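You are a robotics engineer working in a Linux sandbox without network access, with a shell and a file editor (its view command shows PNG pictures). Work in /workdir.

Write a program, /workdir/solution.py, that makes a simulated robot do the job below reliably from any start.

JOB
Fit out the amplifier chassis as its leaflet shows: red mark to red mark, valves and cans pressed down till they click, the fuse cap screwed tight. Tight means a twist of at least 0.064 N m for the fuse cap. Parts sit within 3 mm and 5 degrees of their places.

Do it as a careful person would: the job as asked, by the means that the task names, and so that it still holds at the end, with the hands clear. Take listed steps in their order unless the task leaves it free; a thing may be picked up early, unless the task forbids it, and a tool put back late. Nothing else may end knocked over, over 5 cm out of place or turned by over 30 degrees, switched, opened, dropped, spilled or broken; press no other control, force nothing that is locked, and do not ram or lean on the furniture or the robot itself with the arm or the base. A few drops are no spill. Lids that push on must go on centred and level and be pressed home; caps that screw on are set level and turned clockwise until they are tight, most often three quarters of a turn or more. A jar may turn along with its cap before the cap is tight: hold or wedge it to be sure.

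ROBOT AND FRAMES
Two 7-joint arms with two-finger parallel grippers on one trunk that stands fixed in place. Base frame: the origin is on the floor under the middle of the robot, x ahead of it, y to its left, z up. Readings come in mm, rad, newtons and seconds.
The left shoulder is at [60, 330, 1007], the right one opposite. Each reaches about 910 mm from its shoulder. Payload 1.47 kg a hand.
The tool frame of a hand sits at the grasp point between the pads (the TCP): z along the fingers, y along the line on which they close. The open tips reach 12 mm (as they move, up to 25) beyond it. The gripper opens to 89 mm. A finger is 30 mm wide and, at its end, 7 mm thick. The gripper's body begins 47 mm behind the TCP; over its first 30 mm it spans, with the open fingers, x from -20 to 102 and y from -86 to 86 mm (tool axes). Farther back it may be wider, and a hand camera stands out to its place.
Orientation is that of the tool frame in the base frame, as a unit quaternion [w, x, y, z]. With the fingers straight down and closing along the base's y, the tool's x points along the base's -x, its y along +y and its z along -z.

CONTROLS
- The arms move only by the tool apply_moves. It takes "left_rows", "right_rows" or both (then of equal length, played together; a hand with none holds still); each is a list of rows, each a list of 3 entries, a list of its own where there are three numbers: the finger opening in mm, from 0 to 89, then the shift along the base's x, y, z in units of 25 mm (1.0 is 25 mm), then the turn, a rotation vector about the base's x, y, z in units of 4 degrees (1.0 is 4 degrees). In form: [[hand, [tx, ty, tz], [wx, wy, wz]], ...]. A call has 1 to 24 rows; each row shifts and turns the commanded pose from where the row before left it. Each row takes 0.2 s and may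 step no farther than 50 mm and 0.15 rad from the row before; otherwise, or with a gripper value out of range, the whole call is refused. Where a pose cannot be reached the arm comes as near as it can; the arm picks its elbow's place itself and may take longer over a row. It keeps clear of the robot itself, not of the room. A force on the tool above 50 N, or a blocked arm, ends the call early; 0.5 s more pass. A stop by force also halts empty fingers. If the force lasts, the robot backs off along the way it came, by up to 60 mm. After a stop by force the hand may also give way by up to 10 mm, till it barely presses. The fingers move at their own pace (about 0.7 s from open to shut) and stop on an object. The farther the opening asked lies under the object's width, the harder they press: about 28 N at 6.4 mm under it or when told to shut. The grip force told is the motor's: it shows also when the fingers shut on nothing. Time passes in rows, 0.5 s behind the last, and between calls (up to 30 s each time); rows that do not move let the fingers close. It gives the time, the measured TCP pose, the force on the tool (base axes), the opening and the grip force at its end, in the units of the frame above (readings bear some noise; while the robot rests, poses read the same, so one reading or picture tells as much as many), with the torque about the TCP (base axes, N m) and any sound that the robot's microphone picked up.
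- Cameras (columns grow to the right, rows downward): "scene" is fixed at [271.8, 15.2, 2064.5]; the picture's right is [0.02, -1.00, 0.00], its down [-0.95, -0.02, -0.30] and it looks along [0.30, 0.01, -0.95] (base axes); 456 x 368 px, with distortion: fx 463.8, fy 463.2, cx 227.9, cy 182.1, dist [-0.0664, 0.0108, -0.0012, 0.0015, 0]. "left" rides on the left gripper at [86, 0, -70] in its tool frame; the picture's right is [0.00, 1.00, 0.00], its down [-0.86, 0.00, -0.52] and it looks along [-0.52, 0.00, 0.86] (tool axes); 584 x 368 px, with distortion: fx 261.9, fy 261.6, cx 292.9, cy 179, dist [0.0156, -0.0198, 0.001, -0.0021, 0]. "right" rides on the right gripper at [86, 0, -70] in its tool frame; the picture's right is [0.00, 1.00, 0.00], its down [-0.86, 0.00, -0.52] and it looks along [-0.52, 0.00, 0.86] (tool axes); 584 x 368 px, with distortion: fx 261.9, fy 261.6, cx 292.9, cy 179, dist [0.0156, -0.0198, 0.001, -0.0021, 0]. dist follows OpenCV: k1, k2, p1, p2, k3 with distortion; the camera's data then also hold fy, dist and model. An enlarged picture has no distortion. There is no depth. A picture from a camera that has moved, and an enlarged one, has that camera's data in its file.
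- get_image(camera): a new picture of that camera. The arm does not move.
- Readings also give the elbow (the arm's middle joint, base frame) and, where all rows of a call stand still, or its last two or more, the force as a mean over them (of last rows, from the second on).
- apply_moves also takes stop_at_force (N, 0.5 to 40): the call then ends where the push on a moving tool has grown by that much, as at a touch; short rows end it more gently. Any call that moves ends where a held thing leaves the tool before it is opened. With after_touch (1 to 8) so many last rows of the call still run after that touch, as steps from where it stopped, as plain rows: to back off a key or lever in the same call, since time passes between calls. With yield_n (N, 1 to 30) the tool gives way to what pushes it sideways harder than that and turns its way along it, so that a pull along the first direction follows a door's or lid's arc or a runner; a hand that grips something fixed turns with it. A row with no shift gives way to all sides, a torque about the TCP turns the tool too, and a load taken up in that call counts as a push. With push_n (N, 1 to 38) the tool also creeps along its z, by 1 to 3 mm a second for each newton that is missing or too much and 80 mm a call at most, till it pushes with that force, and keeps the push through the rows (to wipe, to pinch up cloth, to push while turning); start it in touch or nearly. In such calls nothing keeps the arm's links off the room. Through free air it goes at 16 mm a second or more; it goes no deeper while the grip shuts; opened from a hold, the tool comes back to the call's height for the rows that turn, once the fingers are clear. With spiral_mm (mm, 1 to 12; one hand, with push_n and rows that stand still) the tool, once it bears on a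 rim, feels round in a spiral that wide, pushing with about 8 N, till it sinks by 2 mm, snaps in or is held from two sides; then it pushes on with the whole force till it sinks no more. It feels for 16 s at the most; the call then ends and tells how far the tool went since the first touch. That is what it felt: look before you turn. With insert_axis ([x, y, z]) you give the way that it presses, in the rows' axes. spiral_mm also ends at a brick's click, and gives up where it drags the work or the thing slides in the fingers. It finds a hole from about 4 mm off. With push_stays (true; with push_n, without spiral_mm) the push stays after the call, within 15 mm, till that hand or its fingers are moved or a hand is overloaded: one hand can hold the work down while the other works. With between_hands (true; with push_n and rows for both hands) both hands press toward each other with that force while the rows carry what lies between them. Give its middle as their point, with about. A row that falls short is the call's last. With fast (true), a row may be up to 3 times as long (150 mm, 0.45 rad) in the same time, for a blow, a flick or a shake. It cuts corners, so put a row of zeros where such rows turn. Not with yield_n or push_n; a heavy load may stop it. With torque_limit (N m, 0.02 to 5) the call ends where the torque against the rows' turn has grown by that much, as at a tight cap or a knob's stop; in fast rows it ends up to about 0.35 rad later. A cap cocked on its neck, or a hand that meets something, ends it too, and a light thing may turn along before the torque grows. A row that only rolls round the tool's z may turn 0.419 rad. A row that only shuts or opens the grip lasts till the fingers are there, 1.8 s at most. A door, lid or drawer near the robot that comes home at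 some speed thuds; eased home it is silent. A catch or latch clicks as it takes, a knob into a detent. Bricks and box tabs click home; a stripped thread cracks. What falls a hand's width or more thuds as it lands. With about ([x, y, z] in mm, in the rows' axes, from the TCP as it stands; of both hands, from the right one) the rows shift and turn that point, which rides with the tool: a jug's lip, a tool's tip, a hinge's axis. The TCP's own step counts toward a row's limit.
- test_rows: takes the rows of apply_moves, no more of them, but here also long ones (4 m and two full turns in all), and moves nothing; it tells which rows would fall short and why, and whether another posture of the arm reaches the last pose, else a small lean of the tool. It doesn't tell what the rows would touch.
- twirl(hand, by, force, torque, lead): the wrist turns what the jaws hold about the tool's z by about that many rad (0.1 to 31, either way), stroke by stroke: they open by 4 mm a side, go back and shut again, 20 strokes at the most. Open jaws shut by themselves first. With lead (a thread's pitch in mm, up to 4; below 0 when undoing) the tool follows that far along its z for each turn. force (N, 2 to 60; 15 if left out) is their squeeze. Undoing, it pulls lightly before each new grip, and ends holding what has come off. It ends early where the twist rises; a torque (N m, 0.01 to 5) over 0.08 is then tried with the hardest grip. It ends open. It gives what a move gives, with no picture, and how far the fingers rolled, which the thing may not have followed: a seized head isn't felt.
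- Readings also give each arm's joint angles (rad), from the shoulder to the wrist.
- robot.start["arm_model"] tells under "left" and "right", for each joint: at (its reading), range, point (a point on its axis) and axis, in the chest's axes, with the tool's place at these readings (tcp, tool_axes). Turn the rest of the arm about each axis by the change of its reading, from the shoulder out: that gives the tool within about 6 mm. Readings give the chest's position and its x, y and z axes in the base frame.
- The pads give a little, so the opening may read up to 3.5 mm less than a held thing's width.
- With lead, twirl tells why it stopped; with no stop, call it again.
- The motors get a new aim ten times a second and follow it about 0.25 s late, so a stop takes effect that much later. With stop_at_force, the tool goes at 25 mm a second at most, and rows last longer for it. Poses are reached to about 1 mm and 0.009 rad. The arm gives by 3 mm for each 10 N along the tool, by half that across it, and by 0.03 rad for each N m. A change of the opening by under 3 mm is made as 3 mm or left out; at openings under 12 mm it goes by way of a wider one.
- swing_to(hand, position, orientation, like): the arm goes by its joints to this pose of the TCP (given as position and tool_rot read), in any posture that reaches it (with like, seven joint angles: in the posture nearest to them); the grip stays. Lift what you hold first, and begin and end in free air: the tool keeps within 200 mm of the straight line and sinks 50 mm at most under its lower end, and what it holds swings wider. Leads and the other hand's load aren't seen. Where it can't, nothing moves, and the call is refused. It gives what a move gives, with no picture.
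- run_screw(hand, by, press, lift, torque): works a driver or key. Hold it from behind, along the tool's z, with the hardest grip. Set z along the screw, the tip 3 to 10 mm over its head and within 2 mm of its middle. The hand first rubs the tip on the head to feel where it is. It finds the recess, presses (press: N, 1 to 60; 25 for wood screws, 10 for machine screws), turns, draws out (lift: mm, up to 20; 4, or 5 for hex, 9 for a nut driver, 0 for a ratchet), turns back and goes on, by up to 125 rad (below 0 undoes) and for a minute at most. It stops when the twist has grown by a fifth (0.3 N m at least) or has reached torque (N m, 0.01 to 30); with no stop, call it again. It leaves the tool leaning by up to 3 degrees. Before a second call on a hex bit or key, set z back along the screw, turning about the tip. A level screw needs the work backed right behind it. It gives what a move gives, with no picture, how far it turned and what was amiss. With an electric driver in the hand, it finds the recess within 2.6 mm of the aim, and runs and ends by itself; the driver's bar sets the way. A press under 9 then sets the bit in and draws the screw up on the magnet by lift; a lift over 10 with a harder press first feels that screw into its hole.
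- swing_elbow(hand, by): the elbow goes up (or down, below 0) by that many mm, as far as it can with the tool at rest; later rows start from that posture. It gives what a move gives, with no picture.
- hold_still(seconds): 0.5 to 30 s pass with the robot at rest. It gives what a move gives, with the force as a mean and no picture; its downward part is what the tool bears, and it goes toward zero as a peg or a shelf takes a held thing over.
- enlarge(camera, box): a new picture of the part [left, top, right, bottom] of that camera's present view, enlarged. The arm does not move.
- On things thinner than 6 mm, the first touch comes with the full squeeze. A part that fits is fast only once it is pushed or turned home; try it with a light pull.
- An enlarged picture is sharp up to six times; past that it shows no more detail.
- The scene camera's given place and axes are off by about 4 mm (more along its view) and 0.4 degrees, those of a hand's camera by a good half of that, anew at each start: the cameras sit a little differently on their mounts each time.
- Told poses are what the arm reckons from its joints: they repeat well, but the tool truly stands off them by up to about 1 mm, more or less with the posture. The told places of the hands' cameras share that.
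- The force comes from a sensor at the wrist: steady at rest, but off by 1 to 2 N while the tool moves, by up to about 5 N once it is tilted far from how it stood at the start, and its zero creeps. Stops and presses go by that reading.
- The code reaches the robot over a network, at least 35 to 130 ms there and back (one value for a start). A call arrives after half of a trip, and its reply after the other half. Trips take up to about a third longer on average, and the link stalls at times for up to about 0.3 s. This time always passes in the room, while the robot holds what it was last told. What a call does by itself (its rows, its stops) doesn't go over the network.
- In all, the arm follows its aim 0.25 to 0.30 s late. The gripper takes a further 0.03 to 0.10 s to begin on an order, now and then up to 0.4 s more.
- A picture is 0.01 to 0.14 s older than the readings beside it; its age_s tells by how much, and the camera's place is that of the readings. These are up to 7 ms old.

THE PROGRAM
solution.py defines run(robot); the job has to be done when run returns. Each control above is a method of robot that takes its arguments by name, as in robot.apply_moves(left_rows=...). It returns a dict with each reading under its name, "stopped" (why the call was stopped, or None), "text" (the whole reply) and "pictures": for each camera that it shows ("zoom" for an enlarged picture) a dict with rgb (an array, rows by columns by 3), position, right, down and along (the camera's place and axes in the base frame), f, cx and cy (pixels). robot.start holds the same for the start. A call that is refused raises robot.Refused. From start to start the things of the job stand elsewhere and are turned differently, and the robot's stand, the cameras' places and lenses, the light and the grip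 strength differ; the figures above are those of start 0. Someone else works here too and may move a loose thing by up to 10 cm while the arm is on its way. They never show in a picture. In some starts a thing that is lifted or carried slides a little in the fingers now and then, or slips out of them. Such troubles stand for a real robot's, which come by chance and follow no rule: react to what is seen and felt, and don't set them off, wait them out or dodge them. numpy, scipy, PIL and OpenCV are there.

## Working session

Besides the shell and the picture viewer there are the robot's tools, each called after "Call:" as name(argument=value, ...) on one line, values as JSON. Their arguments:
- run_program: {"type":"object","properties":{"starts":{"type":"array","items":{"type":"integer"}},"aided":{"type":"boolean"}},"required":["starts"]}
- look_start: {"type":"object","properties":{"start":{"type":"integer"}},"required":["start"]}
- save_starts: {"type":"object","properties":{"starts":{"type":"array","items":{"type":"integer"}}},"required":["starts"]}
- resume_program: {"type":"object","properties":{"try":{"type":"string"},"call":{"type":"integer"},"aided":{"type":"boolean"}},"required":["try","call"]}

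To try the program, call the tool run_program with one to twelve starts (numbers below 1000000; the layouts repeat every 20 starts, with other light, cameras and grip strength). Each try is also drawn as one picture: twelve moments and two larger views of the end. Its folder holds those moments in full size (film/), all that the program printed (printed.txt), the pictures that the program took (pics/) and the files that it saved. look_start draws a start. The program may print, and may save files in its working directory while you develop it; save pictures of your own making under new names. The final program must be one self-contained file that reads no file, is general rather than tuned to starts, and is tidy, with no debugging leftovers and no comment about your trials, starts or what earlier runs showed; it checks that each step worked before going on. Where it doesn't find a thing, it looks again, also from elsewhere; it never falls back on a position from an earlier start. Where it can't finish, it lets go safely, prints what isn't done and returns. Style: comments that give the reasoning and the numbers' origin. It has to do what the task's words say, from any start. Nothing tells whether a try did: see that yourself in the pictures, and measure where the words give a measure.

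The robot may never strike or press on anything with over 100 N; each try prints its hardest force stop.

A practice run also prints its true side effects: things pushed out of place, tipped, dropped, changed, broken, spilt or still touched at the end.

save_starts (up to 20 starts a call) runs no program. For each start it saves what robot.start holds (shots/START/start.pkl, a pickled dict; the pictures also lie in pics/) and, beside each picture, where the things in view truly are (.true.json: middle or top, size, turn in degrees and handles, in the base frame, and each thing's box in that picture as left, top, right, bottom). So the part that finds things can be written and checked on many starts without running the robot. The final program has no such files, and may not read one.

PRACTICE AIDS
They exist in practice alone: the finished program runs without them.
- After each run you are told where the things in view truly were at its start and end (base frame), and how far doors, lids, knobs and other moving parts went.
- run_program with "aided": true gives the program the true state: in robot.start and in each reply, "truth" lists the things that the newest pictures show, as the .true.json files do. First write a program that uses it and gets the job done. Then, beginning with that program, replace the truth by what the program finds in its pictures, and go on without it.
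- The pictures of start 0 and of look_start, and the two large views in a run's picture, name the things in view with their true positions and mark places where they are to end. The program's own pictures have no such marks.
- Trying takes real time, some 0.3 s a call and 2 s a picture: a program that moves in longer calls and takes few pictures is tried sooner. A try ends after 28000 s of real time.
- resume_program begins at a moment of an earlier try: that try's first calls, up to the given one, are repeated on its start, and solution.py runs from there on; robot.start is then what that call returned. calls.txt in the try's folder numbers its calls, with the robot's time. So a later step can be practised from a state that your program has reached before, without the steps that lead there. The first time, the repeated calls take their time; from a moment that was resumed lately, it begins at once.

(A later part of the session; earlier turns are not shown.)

View /workdir/pics/m.png

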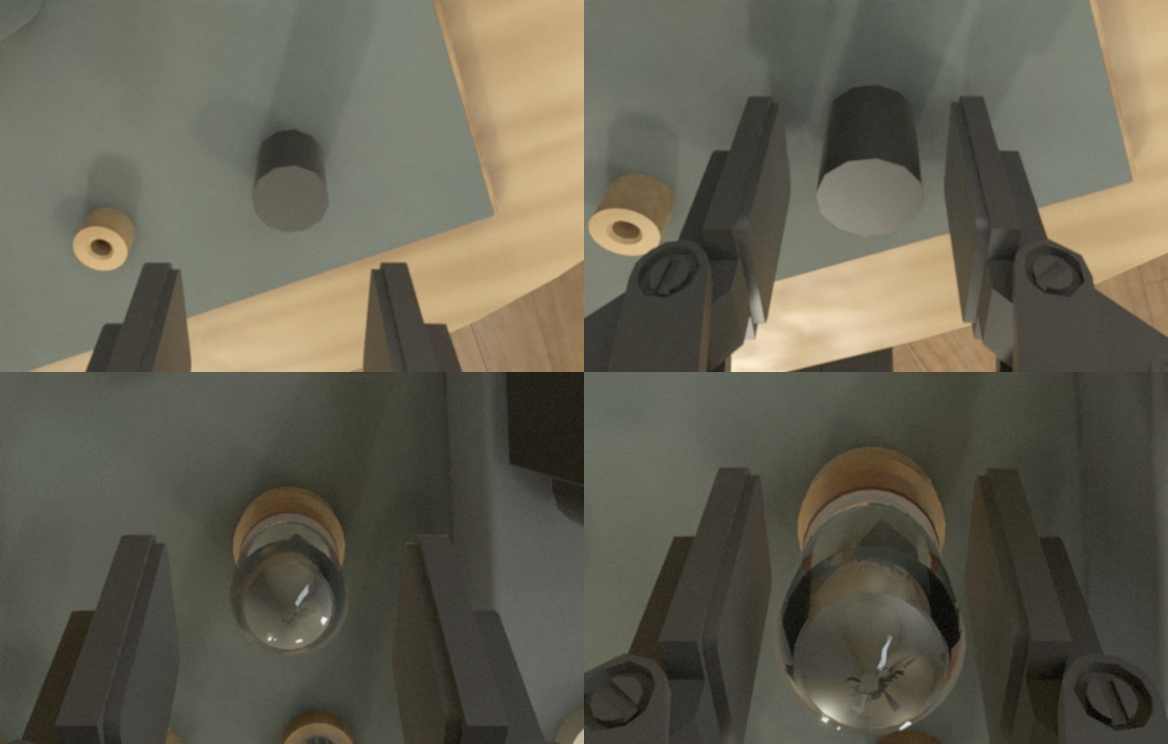

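```bash
cd /workdir; ls; ls dev; sed -n 1,330p dev/sol.py
```

```text
dev
pics
runs
shots
solution.py
start0
cal.pkl
ds.py
e1.py
e2.py
e3.py
e4.py
e5.py
e6.py
e7.py
e8.py
e8a.py
fitk.py
held.pkl
ik.py
kin.py
lib0.py
lib1.py
meas.py
mont.py
par.pkl
pl.sh
reach.py
sc.pkl
shapes.py
shim.py
sol.py
sum7.py
sum8.py
t1.py
t10.py
t11.py
t2.py
t3.py
t4.py
t5.py
t6.py
t7.py
t8.py
t9.py
up.py
v2.py
vis.py
x1.py
x2.py
"""Fit out the valve amplifier chassis in the order of its leaflet.

The scene camera finds the chassis and the loose parts, and each hand calibrates its own camera on
the sockets. Then, part by part, one hand carries the part to just above its socket while the other
hand's camera looks on from two sides. Part and socket are measured in the same pictures, so neither
the errors of cameras and arms nor a slip in the fingers enter the alignment. The part is pressed or
screwed home, released and looked at once more.

Lengths are in mm and forces in N. Azimuths and leans are in degrees, rotation vectors in rad.
"""
from collections import Counter
from dataclasses import dataclass, replace
from itertools import product

import cv2
import numpy as np
from scipy.optimize import least_squares
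from scipy.spatial.transform import Rotation


class Trouble(Exception):
    """A step cannot be finished; the text says why."""


class PartLost(Trouble):
    """The part is not where it was seen, or no longer in the fingers."""


class ChassisLost(Trouble):
    """A socket is not where it was seen."""


# ---------------------------------------------------------------------------------------- geometry

UP = np.array([0.0, 0.0, 1.0])


def unit(v):
    return v / np.linalg.norm(v, axis=-1, keepdims=True)


def heading(degrees):
    """Level unit vectors of these azimuths."""
    angle = np.radians(degrees)
    return np.stack([np.cos(angle), np.sin(angle), 0 * angle], -1)


def azimuth(v):
    return np.degrees(np.arctan2(v[1], v[0]))


def wrap(degrees):
    return (degrees + 180) % 360 - 180


def turn(rotation_vector):
    return Rotation.from_rotvec(rotation_vector).as_matrix()


def angle_between(first, second):
    """Degrees by which two orientations differ."""
    return np.degrees(Rotation.from_matrix(first @ second.T).magnitude())


def frame(axis, front):
    """Rows x, y, z of the frame with z along axis and x toward front."""
    side = unit(np.cross(axis, front))
    return np.stack([np.cross(side, axis), side, axis], -2)


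def posture(side, lean=0, toward=None):
    """Tool orientation: fingers down, camera at azimuth side, fingers leaning toward an azimuth."""
    about = np.cross(heading(side if toward is None else toward), UP)
    return turn(np.radians(lean) * about) @ frame(-UP, heading(side)).T


def on_chassis(chassis, local):
    """Base-frame place of chassis-frame points. A chassis is (x, y, z of the deck's middle, yaw)."""
    front = heading(chassis[..., 3])
    local = np.asarray(local, float)
    return (chassis[..., :3] + local[..., :1] * front + local[..., 1:2] * np.cross(UP, front)
            + local[..., 2:] * UP)


def column(foot, radius, height):
    """Points on the skin of an upright cylinder, at most 10 mm apart."""
    levels = np.linspace(0, height, int(height // 10) + 2)[:, None, None]
    return (foot + radius * heading(np.arange(0, 360, 30)) + levels * UP).reshape(-1, 3)


def block(*spans):
    """Points that fill a box, at most 12 mm apart."""
    return np.array(list(product(*(np.linspace(a, b, int((b - a) // 12) + 2) for a, b in spans))))


# ---------------------------------------------------------------------------------------- outlines
# All things here are round, so each is known by the edges that a camera sees of it. An outline has
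# one row per edge point: its place (x toward the camera, z along the axis), the edge's direction,
# the expected step of log R, G, B from outside to inside, and whether it is a thin line instead.

ANY = (0, 0, 0)
LIGHT, DARK = (.58, .58, .58), (-.58, -.58, -.58)
RED = (1.2, -1.2, 0)
WARM, COOL = (.9, 0, -.9), (-.9, 0, .9)


def edge(points, directions, contrast, line):
    return np.column_stack([points, directions, np.tile([*contrast, line], (len(points), 1))])


def rim(radius, z, contrast=ANY, span=75, middle=0, line=False):
    """An arc round the axis, reaching span degrees to each side of middle."""
    angles = middle + np.linspace(-span, span, max(4, round(span / 7.5)), endpoint=span < 180)
    return edge(radius * heading(angles) + z * UP, heading(angles + 90), contrast, line)


def flanks(radius, low, high, contrast=ANY, line=False):
    """The two sides of a cylinder."""
    count = int(np.clip((high - low) / 2.5, 3, 10))
    side = np.repeat([1, -1], count)[:, None]
    z = np.tile(np.linspace(low, high, count + 2)[1:-1], 2)[:, None]
    return edge(side * [0, radius, 0] + z * UP, side * UP, contrast, line)


def outline(*edges):
    return np.vstack(edges).astype(np.float32)


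def stripe(radius, low=0.6, high=16.2, half_width=1.4):
    """The red mark on a valve; here x points to the mark, not to the camera."""
    y = np.tile([-.6, 0, .6], 2) * half_width
    ends = edge(np.column_stack([0 * y, y, np.repeat([low, high], 3)]),
                np.repeat([[0, 1, 0], [0, -1, 0]], 3, axis=0), RED, False)
    border = outline(flanks(half_width, low, high, RED), ends)
    border[:, 0] = radius
    return border


def cork_ring(radius, height):
    """The ring that a valve waits in, with z = 0 at its top."""
    return outline(rim(radius, -height, WARM, 90),
                   rim(radius, 0, WARM, 22, 90), rim(radius, 0, WARM, 22, -90))


# ----------------------------------------------------------------------------------- the amplifier
# The sizes are those of the kit's parts, measured on enlarged pictures.

@dataclass(frozen=True, eq=False)
class Kind:
    """A kind of part. Heights count from its foot: the shoulder over the pins, else its lower end."""
    name: str
    radius: float
    height: float
    grip: float                 # height of the TCP; leaves the foot in sight under the fingertips
    body: np.ndarray            # outline of the part itself
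    waiting: np.ndarray         # outline by which it is told on the mat
    least: float                # score of that outline from which it counts as seen
    rest: float = 0             # the foot's height over the mat while it waits
    pins: float = 0             # length under the foot
    seat: float = 0             # the foot's height over the socket's top when it is home
    covers: float = 0           # height over the socket of what it has to pass over
    leans: tuple = (20, 26, 14)  # leaning fingers add reach and lift the camera over tall valves
    stripe: np.ndarray = None


# Power valves and rectifier look alike from above; a look from the side tells them apart.
OCTAL = outline(cork_ring(18, 15), rim(15.5, 0, DARK, 60), rim(12.8, 24.1, LIGHT, 60))
POWER = Kind(
    'power valve', radius=16, height=92, grip=67, rest=15, pins=11, stripe=stripe(16.3),
    body=outline(rim(16, 0), flanks(16, 0, 18), rim(16, 18), rim(13.2, 24.1, LIGHT, 110),
                 flanks(15.6, 20, 70, line=True)[::2]),
    waiting=OCTAL, least=.27)
RECTIFIER = Kind(
    'rectifier valve', radius=15, height=70, grip=52, rest=15, pins=11, stripe=stripe(15.3),
    body=outline(rim(15, 0), flanks(15, 0, 18), rim(15, 18), rim(12.4, 24.1, LIGHT, 110),
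                 rim(12.5, 51.5, LIGHT, 60, line=True), flanks(14.6, 20, 55, line=True)[::2]),
    waiting=OCTAL, least=.27)
SMALL = Kind(
    'small valve', radius=10.5, height=49, grip=42, rest=10, pins=7, stripe=stripe(10.8),
    body=outline(rim(9.8, .3), rim(8.7, 6, LIGHT, 100, line=True),
                 rim(8.7, 30.3, LIGHT, 75, line=True), flanks(10.3, 1, 34, line=True)),
    waiting=outline(cork_ring(13, 10), rim(10.2, 0, COOL, 60), rim(8.7, 30.3, LIGHT, 45, line=True)),
    least=.25)
CAN = Kind(
    'screening can', radius=13.4, height=53, grip=46, seat=.5, covers=SMALL.height,
    body=outline(rim(13.4, 0), flanks(13.4, 0, 53), flanks(13.4, 0, 15), rim(13.4, 53, ANY, 180)[::2]),
    waiting=outline(rim(13.4, 53, LIGHT, 180), rim(5.9, 53, DARK, 180)), least=.48)
FUSE = Kind(
    'fuse', radius=3, height=32, grip=43, seat=-20, leans=(0,),
    body=outline(rim(3, .3), flanks(3, .3, 6.5), rim(3, 6.5, LIGHT, 45, line=True),
                 flanks(3, 6.2, 24.5, LIGHT), flanks(3, 25, 32), rim(2.5, 32, ANY, 180)[::2]),
    waiting=outline(rim(9, 0, WARM, 90), rim(9, 12, WARM, 90, 180), rim(3.2, 12, COOL, 90)), least=.3)
CAP = Kind(
    'fuse cap', radius=11.25, height=26, grip=33, seat=-8, leans=(0,),
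    body=outline(rim(11.25, 0, DARK), flanks(11.25, 0, 14), rim(11.25, 26, ANY, 180)),
    waiting=outline(rim(11.25, 0, DARK, 90), rim(11.25, 26, DARK, 90, 180),
                    flanks(11.25, 0, 26, DARK)[::2]), least=.45)


@dataclass(frozen=True, eq=False)
class Socket:
    name: str
    top: tuple                  # middle of its top in the chassis frame
    radius: float
    outline: np.ndarray


def valve_socket(name, top, radius, bore, colour):
    hole = rim(bore, 0, DARK if colour is LIGHT else ANY, 180)
    return Socket(name, top, radius, outline(
        rim(radius, 0, ANY, 60), rim(radius, 0, colour, 90, 180), hole,
        flanks(radius, -top[2], 0, colour), rim(radius, -top[2], colour)))


# The chassis frame has x from the row of cream sockets toward the black ones. All red marks of the
# sockets point the other way, to the chassis' front.
CREAM = [valve_socket(f'cream socket {n + 1}', (-50, y, 9), 13.8, 7, LIGHT)
         for n, y in enumerate((135, 80, 25, -30))]
BLACK = [valve_socket(f'black socket {n + 1}', (40, y, 14), 17.4, 10.8, DARK)
         for n, y in enumerate((34, -34))]
BROWN = valve_socket('brown socket', (-40, -136, 14), 17.4, 10.8, RED)
HOLDER = Socket('fuse holder', (-55, -82, 24), 9.9, outline(
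    rim(6, 0, ANY, 180), rim(3.9, 0, DARK, 180), flanks(6, -8, 0), rim(9.9, -8),
    flanks(9.9, -24, -8, DARK), rim(9.9, -24, DARK)))
SOCKETS = [*CREAM, *BLACK, BROWN, HOLDER]

MAT = -50                       # height of the mat in the chassis frame
CHASSIS_POINTS = np.vstack([
    block((-85, 85), (-165, 165), (MAT, 0)),
    block((5, 76), (79, 162), (0, 61)), block((5, 76), (-162, -79), (0, 61))])  # the transformers

# The leaflet's order. Like parts start at the socket farthest from where they wait.
STEPS = [(FUSE, HOLDER), (CAP, HOLDER), *((POWER, socket) for socket in BLACK[::-1]),
         (RECTIFIER, BROWN), *((SMALL, socket) for socket in CREAM[::-1]),
         *((CAN, socket) for socket in CREAM)]


# ------------------------------------------------------------------------------------------ seeing

class View:
    """An enlarged (so undistorted) picture, with its camera's place and axes."""

    def __init__(self, picture):
        self.told_eye = np.array(picture['position'], float)
        self.told_axes = np.column_stack([picture[key] for key in ('right', 'down', 'along')])
        self.eye, self.axes = self.told_eye, self.told_axes
        self.f, self.centre = picture['f'], np.array([picture['cx'], picture['cy']])
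        # Steps of the logarithm do not depend on brightness or colour cast; 12 tames dark grain.
        self.tone = np.log(np.asarray(picture['rgb'], np.float32) + 12)
        self.blurred = {}

    def correct(self, mount):
        """Apply the camera's mounting error: a shift and a rotation vector in its own axes."""
        self.eye = self.told_eye + self.told_axes @ mount[:3]
        self.axes = self.told_axes @ turn(mount[3:])
        return self

    def pixels(self, points):
        local = (points - self.eye) @ self.axes
        return local[..., :2] / local[..., 2:] * self.f + self.centre

    def shows(self, point, margin):
        pixel = self.pixels(point)
        return np.all((pixel > margin) & (pixel < np.array(self.tone.shape[1::-1]) - margin))

    def redness(self, points):
        pixels = self.pixels(points)[None].astype(np.float32)
        tone = cv2.remap(self.tone, pixels, None, cv2.INTER_LINEAR)[0]
        return np.median(tone[:, 0] - tone[:, 1])

    def match(self, shape, feet, blur, axes=UP, fronts=None):
        """Score 0..1 of an outline at each of many poses, with the picture blurred by blur mm."""
        frames = frame(np.broadcast_to(axes, feet.shape), self.eye - feet if fronts is None else fronts)
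        frames = (frames @ self.axes).astype(np.float32)
        origins = ((feet - self.eye) @ self.axes).astype(np.float32)[:, None]
        points, directions = shape[:, :3] @ frames + origins, shape[:, 3:6] @ frames
        flat = points[..., :2] / points[..., 2:]
        along = directions[..., :2] - flat * directions[..., 2:]
        along /= np.hypot(along[..., :1], along[..., 1:]) + 1e-6

        # Blurs come in half octaves, so that few of them have to be computed.
        sigma = 2 ** (round(2 * np.log2(max(.8, blur * self.f / origins[..., 2].mean()))) / 2)
        if sigma not in self.blurred:
            self.blurred[sigma] = cv2.GaussianBlur(self.tone, (0, 0), sigma)
        contrast, line = shape[:, 6:9], shape[:, 9:]
        pixels = flat * np.float32(self.f) + self.centre.astype(np.float32)
        outward = along[..., ::-1] * np.float32([-sigma, sigma]) * (1.2 + .8 * line)
        inner, middle, outer = (
            cv2.remap(self.blurred[sigma], pixels + k * outward, None, cv2.INTER_LINEAR,
                      borderMode=cv2.BORDER_REPLICATE) for k in (-1, 0, 1))
        step = np.where(line > 0, 2 * middle - inner - outer, inner - outer)
        strength = np.where(contrast.any(1), np.einsum('nmc,mc->nm', step, contrast).clip(0),
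                            np.sqrt(np.einsum('nmc,nmc->nm', step, step)))
        # Saturating lets many faint edges outvote a few glints.
        return (strength / (strength + .2)).mean(1)


RANDOM = np.random.default_rng(0)


def search(score, spread, coarse, fine=.2, first=1500, rounds=12):
    """Maximise score(offsets, blur) by differential evolution while the blur shrinks."""
    spread = np.array(spread, float)
    offsets = RANDOM.normal(size=(first, len(spread))) * spread
    offsets[0] = 0
    for k in range(rounds):
        scores = score(offsets, max(fine, coarse * .72 ** k))
        best = offsets[np.argsort(-scores)[:max(12, 60 - 6 * k)]]
        a, b, c = best[RANDOM.integers(len(best), size=(3, 60 * len(spread)))]
        jitter = RANDOM.normal(size=a.shape) * spread * .1 * .65 ** k
        offsets = np.vstack([best, a + .6 * (b - c) + jitter])
    return best[0], scores.max()


def line_up(view, things, reach, plane=None):
    """The shift of up to about reach that fits upright things (outline, place) best, and its score.

    The shift lies in the plane of two given axes, else in that of the picture.
    """
    plane = view.axes.T[:2] if plane is None else plane

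    def score(offsets, blur):
        return np.mean([view.match(shape, at + offsets @ plane, blur) for shape, at in things], 0)

    offset, quality = search(score, [reach / 2] * 2, max(.5, reach / 8),
                             first=int(np.clip(20 * reach ** 2, 100, 2000)), rounds=10)
    return offset @ plane, quality


def locate(view, shape, foot, reach):
```

```bash
cd /workdir; sed -n 330,620p dev/sol.py
```

```text
def locate(view, shape, foot, reach):
    """Where a thing stands on the level of foot, and its score."""
    shift, quality = line_up(view, [(shape, foot)], reach, np.eye(3)[:2])
    return foot + shift, quality


def chassis_score(view, poses, blur):
    return np.mean([view.match(s.outline, on_chassis(poses, s.top), blur) for s in SOCKETS], 0)


def spot_chassis(view):
    """A rough chassis pose from a wide view from above, or None.

    Any two light rings with dark middles may be the outer cream sockets. Their known distance gives
    the depth, and all eight sockets then vote.
    """
    benches = 500, 1050         # plausible heights; rules out the small chassis on the leaflet
    radius = 10.4 * view.f / (view.eye[2] - np.mean(benches))  # midway between bore and rim
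    grey = cv2.GaussianBlur(view.tone.mean(2), (0, 0), radius / 5)
    around = [cv2.warpAffine(grey, np.c_[np.eye(2), radius * heading(angle)[:2]], None,
                             borderMode=cv2.BORDER_REPLICATE) for angle in range(0, 360, 45)]
    ring = np.sort(around, 0)[1] - grey
    rows, columns = np.nonzero(ring == cv2.dilate(ring, np.ones((7, 7))))
    pixels = np.c_[columns, rows][np.argsort(-ring[rows, columns])[:40]]
    rays = np.c_[(pixels - view.centre) / view.f, np.ones(len(pixels))] @ view.axes.T
    rays /= -rays[:, 2:]

    poses = []
    for first, last in product(rays, rays):
        depth = (CREAM[0].top[1] - CREAM[-1].top[1]) / (np.linalg.norm(first - last) + 1e-9)
        if benches[0] < view.eye[2] - depth < benches[1]:
            yaw = azimuth(first - last) - 90
            deck = on_chassis(np.r_[view.eye + depth * first, yaw], np.negative(CREAM[0].top))
            poses.append(np.r_[deck, yaw])
    return poses[chassis_score(view, np.array(poses), 2.5).argmax()] if poses else None


def refine_chassis(view, chassis):
    """The chassis pose and its score; the rough pose is least sure along the line of sight."""
    basis = np.eye(4)
    basis[:3, :3] = frame(unit(chassis[:3] - view.eye), view.axes[:, 0])
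    offset, quality = search(lambda x, blur: chassis_score(view, chassis + x @ basis, blur),
                             [2, 2, 15, 1], coarse=2, first=1000)
    return chassis + offset @ basis, quality


def calibrate(views, chassis):
    """A hand camera's mounting error and the chassis pose, from the sockets in views from all round."""
    mount = np.zeros(6)
    # The first pass has to bridge the scene camera's error: 4 mm and 0.4 degrees over a metre.
    for reach, socket_reach in (22, 2.5), (3, 1.2):
        marks = []
        for index, view in enumerate(views):
            view.correct(mount)
            sockets = [s for s in SOCKETS if view.shows(on_chassis(chassis, s.top), 25)]
            things = [(s.outline, on_chassis(chassis, s.top)) for s in sockets]
            common = line_up(view, things, reach)[0] if things else 0
            for socket, (shape, at) in zip(sockets, things):
                shift, quality = line_up(view, [(shape, at + common)], socket_reach)
                if quality > .4:
                    marks.append((index, socket.top, view.pixels(at + common + shift)))
        if len(marks) < 3 * len(views):
            raise ChassisLost('a hand camera sees too few of the sockets')

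        def misfit(x):
            """In standard deviations: of a mark, of the mounting, and of each pose of the arm."""
            slack = x[10:].reshape(-1, 3)
            errors = [(views[i].correct(x[:6]).pixels(on_chassis(x[6:10], top) + slack[i]) - pixel)
                      * np.linalg.norm(views[i].eye - chassis[:3]) / views[i].f
                      for i, top, pixel in marks]
            return np.r_[np.ravel(errors) / .15, x[:3] / 3, x[3:6] / .005, x[10:] / .5]

        start = np.r_[mount, chassis, np.zeros(3 * len(views))]
        solution = least_squares(misfit, start, loss='soft_l1', x_scale='jac').x
        mount, chassis = solution[:6], solution[6:10]
    return mount, chassis


def fit_pose(views, kind, foot, axes, spread, pivot=0):
    """A part's foot, its frame (x to the mark, z up its axis) and the score, near an expected pose.

    spread has six columns, the likely deviations: shifts, and rotations about the point that lies
    pivot above the foot.
    """
    def poses(x):
        change = x @ spread
        turned = axes @ turn(change[:, 3:]).transpose(0, 2, 1)
        return foot + change[:, :3] + pivot * (axes[2] - turned[:, 2]), turned

    def score(x, blur):
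        feet, turned = poses(x)
        total = np.mean([v.match(kind.body, feet, blur, turned[:, 2]) for v in views], 0)
        if kind.stripe is not None:
            marks = [v.match(kind.stripe, feet, blur, turned[:, 2], turned[:, 0]) for v in views]
            total = .65 * total + .35 * np.mean(marks, 0)
        return total - .002 * (x ** 2).sum(1)

    best, quality = search(score, np.ones(len(spread)), 1.0, .22, first=4000, rounds=14)
    feet, turned = poses(best[None])
    return feet[0], turned[0], quality


def deviations(axes, shifts, turns):
    """A spread for fit_pose: shifts (mm) along and turns (degrees) about the rows of axes."""
    sizes = np.r_[shifts, np.radians(turns)]
    return (np.kron(np.eye(2), axes) * sizes[:, None])[sizes > 0]


# ----------------------------------------------------------------------------------------- the robot

def enlarge(robot, name, eye, axes, point, size):
    """A View of camera name that spans about size mm round point, or as much as the camera sees."""
    camera = robot.start['pictures'][name]
    extent = np.array(camera['rgb'].shape[1::-1])
    local = (point - eye) @ axes
    half = extent / 2 * min(1, size * camera['f'] / abs(local[2]) / extent[1])
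    middle = local[:2] / local[2] * camera['f'] + [camera['cx'], camera['cy']]
    middle = np.clip(middle, half, extent - half)
    reply = robot.enlarge(camera=name, box=np.r_[middle - half, middle + half].tolist())
    return View(reply['pictures']['zoom'])


def clearance(points, tcp, orientations, opening):
    """Least distance of the points from the gripper, for each of many orientations."""
    # Boxes (x, y, z) to (x, y, z) in the tool frame, mirrored in y. A finger thickens from 8 mm at
    # its tip to 44 mm at the knuckle; behind the fingers come the camera and the round palm.
    fingers = (25, 8), (15, 10), (5, 13), (-5, 17), (-12, 22), (-19, 27), (-26, 33), (-35, 44)
    boxes = [((-15, 0, -95), (15, opening / 2 + thickness, z)) for z, thickness in fingers]
    boxes += [((20, 0, -100), (102, 45, -47)), ((-20, 0, -95), (20, opening / 2 + 20, -35)),
              ((-38, 0, -250), (38, 32, -77)), ((-28, 0, -250), (28, 52, -77))]
    near = points[np.linalg.norm(points - tcp, axis=1) < 160] - tcp
    local = near @ orientations
    local[..., 1] = abs(local[..., 1])
    gaps = [np.linalg.norm(local - np.clip(local, low, high), axis=-1) for low, high in boxes]
    return np.min(gaps, axis=(0, 2), initial=99)


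class Hand:
    """An arm with its gripper and camera. p and R are the TCP's place and axes as last read."""

    # Stiffness of the joints in N m/rad, from how far the tool gives under a measured push.
    STIFFNESS = np.array([1410, 1410, 940, 940, 940, 750, 750])

    def __init__(self, robot, name):
        self.robot, self.name = robot, name
        self.sign = 1 if name == 'left' else -1
        self.model = robot.start['arm_model'][name]
        self.shoulder = np.add(robot.start['chest position'], self.model['point'][0])
        self.holding = None     # the kind of part in the fingers
        self.clicked = False
        self.read(robot.start)
        self.opening = min(89, self.gap)
        camera = View(robot.start['pictures'][name])
        self.eye, self.eye_axes = (camera.eye - self.p) @ self.R, self.R.T @ camera.axes
        self.mount = np.zeros(6)
        self.chassis = None     # as this arm reckons it

    def read(self, reply):
        self.p = np.array(reply[f'{self.name}_position'])
        self.R = Rotation.from_quat(np.roll(reply[f'{self.name}_tool_rot'], -1)).as_matrix()
        self.joints = reply[f'{self.name}_joint angles']
        self.gap = reply[f'{self.name}_finger_gap']
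        self.clicked |= any(sound in str(reply.get('heard')) for sound in ('snap', 'click'))
        if self.holding and self.gap < self.holding.radius:
            name, self.holding, self.opening = self.holding.name, None, 50
            raise PartLost(f'the {name} has left the fingers')
        return reply['stopped']

    def wrist(self, p, R):
        """The reach to spare at a pose, and the wrist's roll from the middle of its range.

        From the arm model: the sixth joint lies 247 mm behind the TCP and 76 mm beside the tool's
        axis, and the stretched arm measures 649 mm from the shoulder to there.
        """
        arm = p - 247 * R[:, 2] - self.shoulder
        outward = unit(arm - R[:, 2] * (arm @ R[:, 2]))
        return 649 - np.linalg.norm(arm - 76 * outward), azimuth(outward @ R)

    def reaches(self, p, R):
        """Neither stretched, nor folded up, nor at the 175 degree end of the roll."""
        spare, roll = self.wrist(p, R)
        return 6 < spare < 480 and abs(roll) < 165

    def play(self, steps, **options):
        """Play (shift, rotation vector) steps; tells why they were stopped, if they were."""
        rows = [[self.opening, (shift / 25).tolist(), (np.degrees(rotation) / 4).tolist()]
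                for shift, rotation in steps]
        for first in range(0, len(rows), 24):
            call = {f'{self.name}_rows': rows[first:first + 24], **options}
            stopped = self.read(self.robot.apply_moves(**call))
            if stopped:
                return stopped
        return None

    def grip(self, opening):
        self.opening = float(opening)
        self.play([np.zeros((2, 3))])

    def glide(self, p, R, step, **options):
        """One straight move. The roll goes the way that keeps the wrist within its range."""
        tilt = Rotation.align_vectors([R[:, 2]], [self.R[:, 2]])[0].as_rotvec()
        roll = azimuth(R[:, 0] @ turn(tilt) @ self.R)
        roll += 360 * round((self.wrist(self.p, self.R)[1] - self.wrist(p, R)[1] - roll) / 360)
        roll = np.radians(roll)
        count = int(max(np.linalg.norm(p - self.p) / step, np.linalg.norm([*tilt, roll]) / .135)) + 1
        way = [turn(tilt * t) @ self.R @ turn(UP * roll * t) for t in np.linspace(0, 1, count + 1)]
        return self.play([((p - self.p) / count, Rotation.from_matrix(b @ a.T).as_rotvec())
                          for a, b in zip(way, way[1:])], **options)

    def move(self, p, R=None, step=40, within=3):
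        """Go straight through free air, and again for what friction in the joints leaves over."""
        R = self.R if R is None else R
        for _ in range(3):
            stopped = self.glide(p, R, step)
            if stopped and 'held thing' not in stopped:
                raise Trouble(f'the {self.name} arm was {stopped}')
            if np.linalg.norm(self.p - p) < within:
                return
        if np.linalg.norm(self.p - p) > 5:
            raise Trouble(f'the {self.name} arm does not get to {p.round()}')

    def move_to_height(self, z, **options):
        self.move(np.r_[self.p[:2], z], **options)

    def lower(self, z, force, step=5):
        """Go straight down to z, or to a touch of that force; tells whether it touched."""
        return bool(self.glide(np.r_[self.p[:2], z], self.R, step, stop_at_force=force))

    def swing(self, p, R):
        """Transfer the empty hand by its joints, which also sets the elbow back over the arm."""
        if np.linalg.norm(self.p - p) < 3 and angle_between(self.R, R) < 1:
            return
        outward = azimuth(p - 247 * R[:, 2] - self.shoulder)
        like = [-self.sign * np.radians(outward), .3, 0, 1.8, 0, 1,
                self.sign * np.radians(self.wrist(p, R)[1])]
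        try:
            stopped = self.read(self.robot.swing_to(
                hand=self.name, position=p.tolist(), like=np.array(like).tolist(),
                orientation=np.roll(Rotation.from_matrix(R).as_quat(), 1).tolist()))
        except self.robot.Refused:
            stopped = None
        if stopped:
            raise Trouble(f'the {self.name} arm was {stopped}')
        if np.linalg.norm(self.p - p) > 5:
            self.move(p, R)

    def park(self):
        """High and near the shoulder: clear of the work and out of the scene camera's way."""
        self.swing(self.shoulder + [290, 70 * self.sign, 0], posture(0, 10))

    def give(self, force):
        """The shift and rotation vector by which the tool yields to a force on it."""
        axes, origin, joints = np.eye(3), np.zeros(3), []
        for at, point, axis, angle in zip(*(self.model[key] for key in ('at', 'point', 'axis')),
                                          self.joints):
            point, axis = np.array(point), unit(np.array(axis))
            joints.append((axes @ point + origin, axes @ axis))
            rotation = turn(axis * (angle - at))
            axes, origin = axes @ rotation, origin + axes @ (point - rotation @ point)
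        tcp = axes @ self.model['tcp'] + origin
        jacobian = np.array([[*np.cross(axis, tcp - point) / 1000, *axis] for point, axis in joints])
        bend = (jacobian[:, :3] @ force / self.STIFFNESS) @ jacobian
        # The wrist itself adds 0.365 mm/N along the tool and 0.09 mm/N across it.
        along = self.R[:, 2] * (self.R[:, 2] @ force)
        return np.r_[1000 * bend[:3] + .365 * along + .09 * (force - along), bend[3:]]

    def press(self, home):
        """Press down in rising steps until a click; home is the TCP's height with the part seated.

        The arm bends sideways as well as up, so each step aims off by what the force will bend it.
        """
        def aim_at(offset):
            change = (offset - aim).reshape(2, 3)
            count = int(np.linalg.norm(change[0]) / 3) + 1
            self.play([change / count] * count + [0 * change] * 2)
            aim[:] = offset

        start, aim = self.p[2], np.zeros(6)
        for force in 8, 15, 21, 26, 30:  # push fits need up to 30 N
            if self.clicked:
                break
            depth = max(self.p[2] - 3, home - 1) - start
            aim_at(np.r_[depth * UP, 0, 0, 0] - self.give(force * UP))
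        aim_at(np.r_[(self.p[2] - start) * UP, 0, 0, 0])

    def twirl(self, **options):
        stopped = self.read(self.robot.twirl(hand=self.name, force=20, **options))
        self.opening = self.gap
        return stopped or ''

    def zoom(self, point, size):
```

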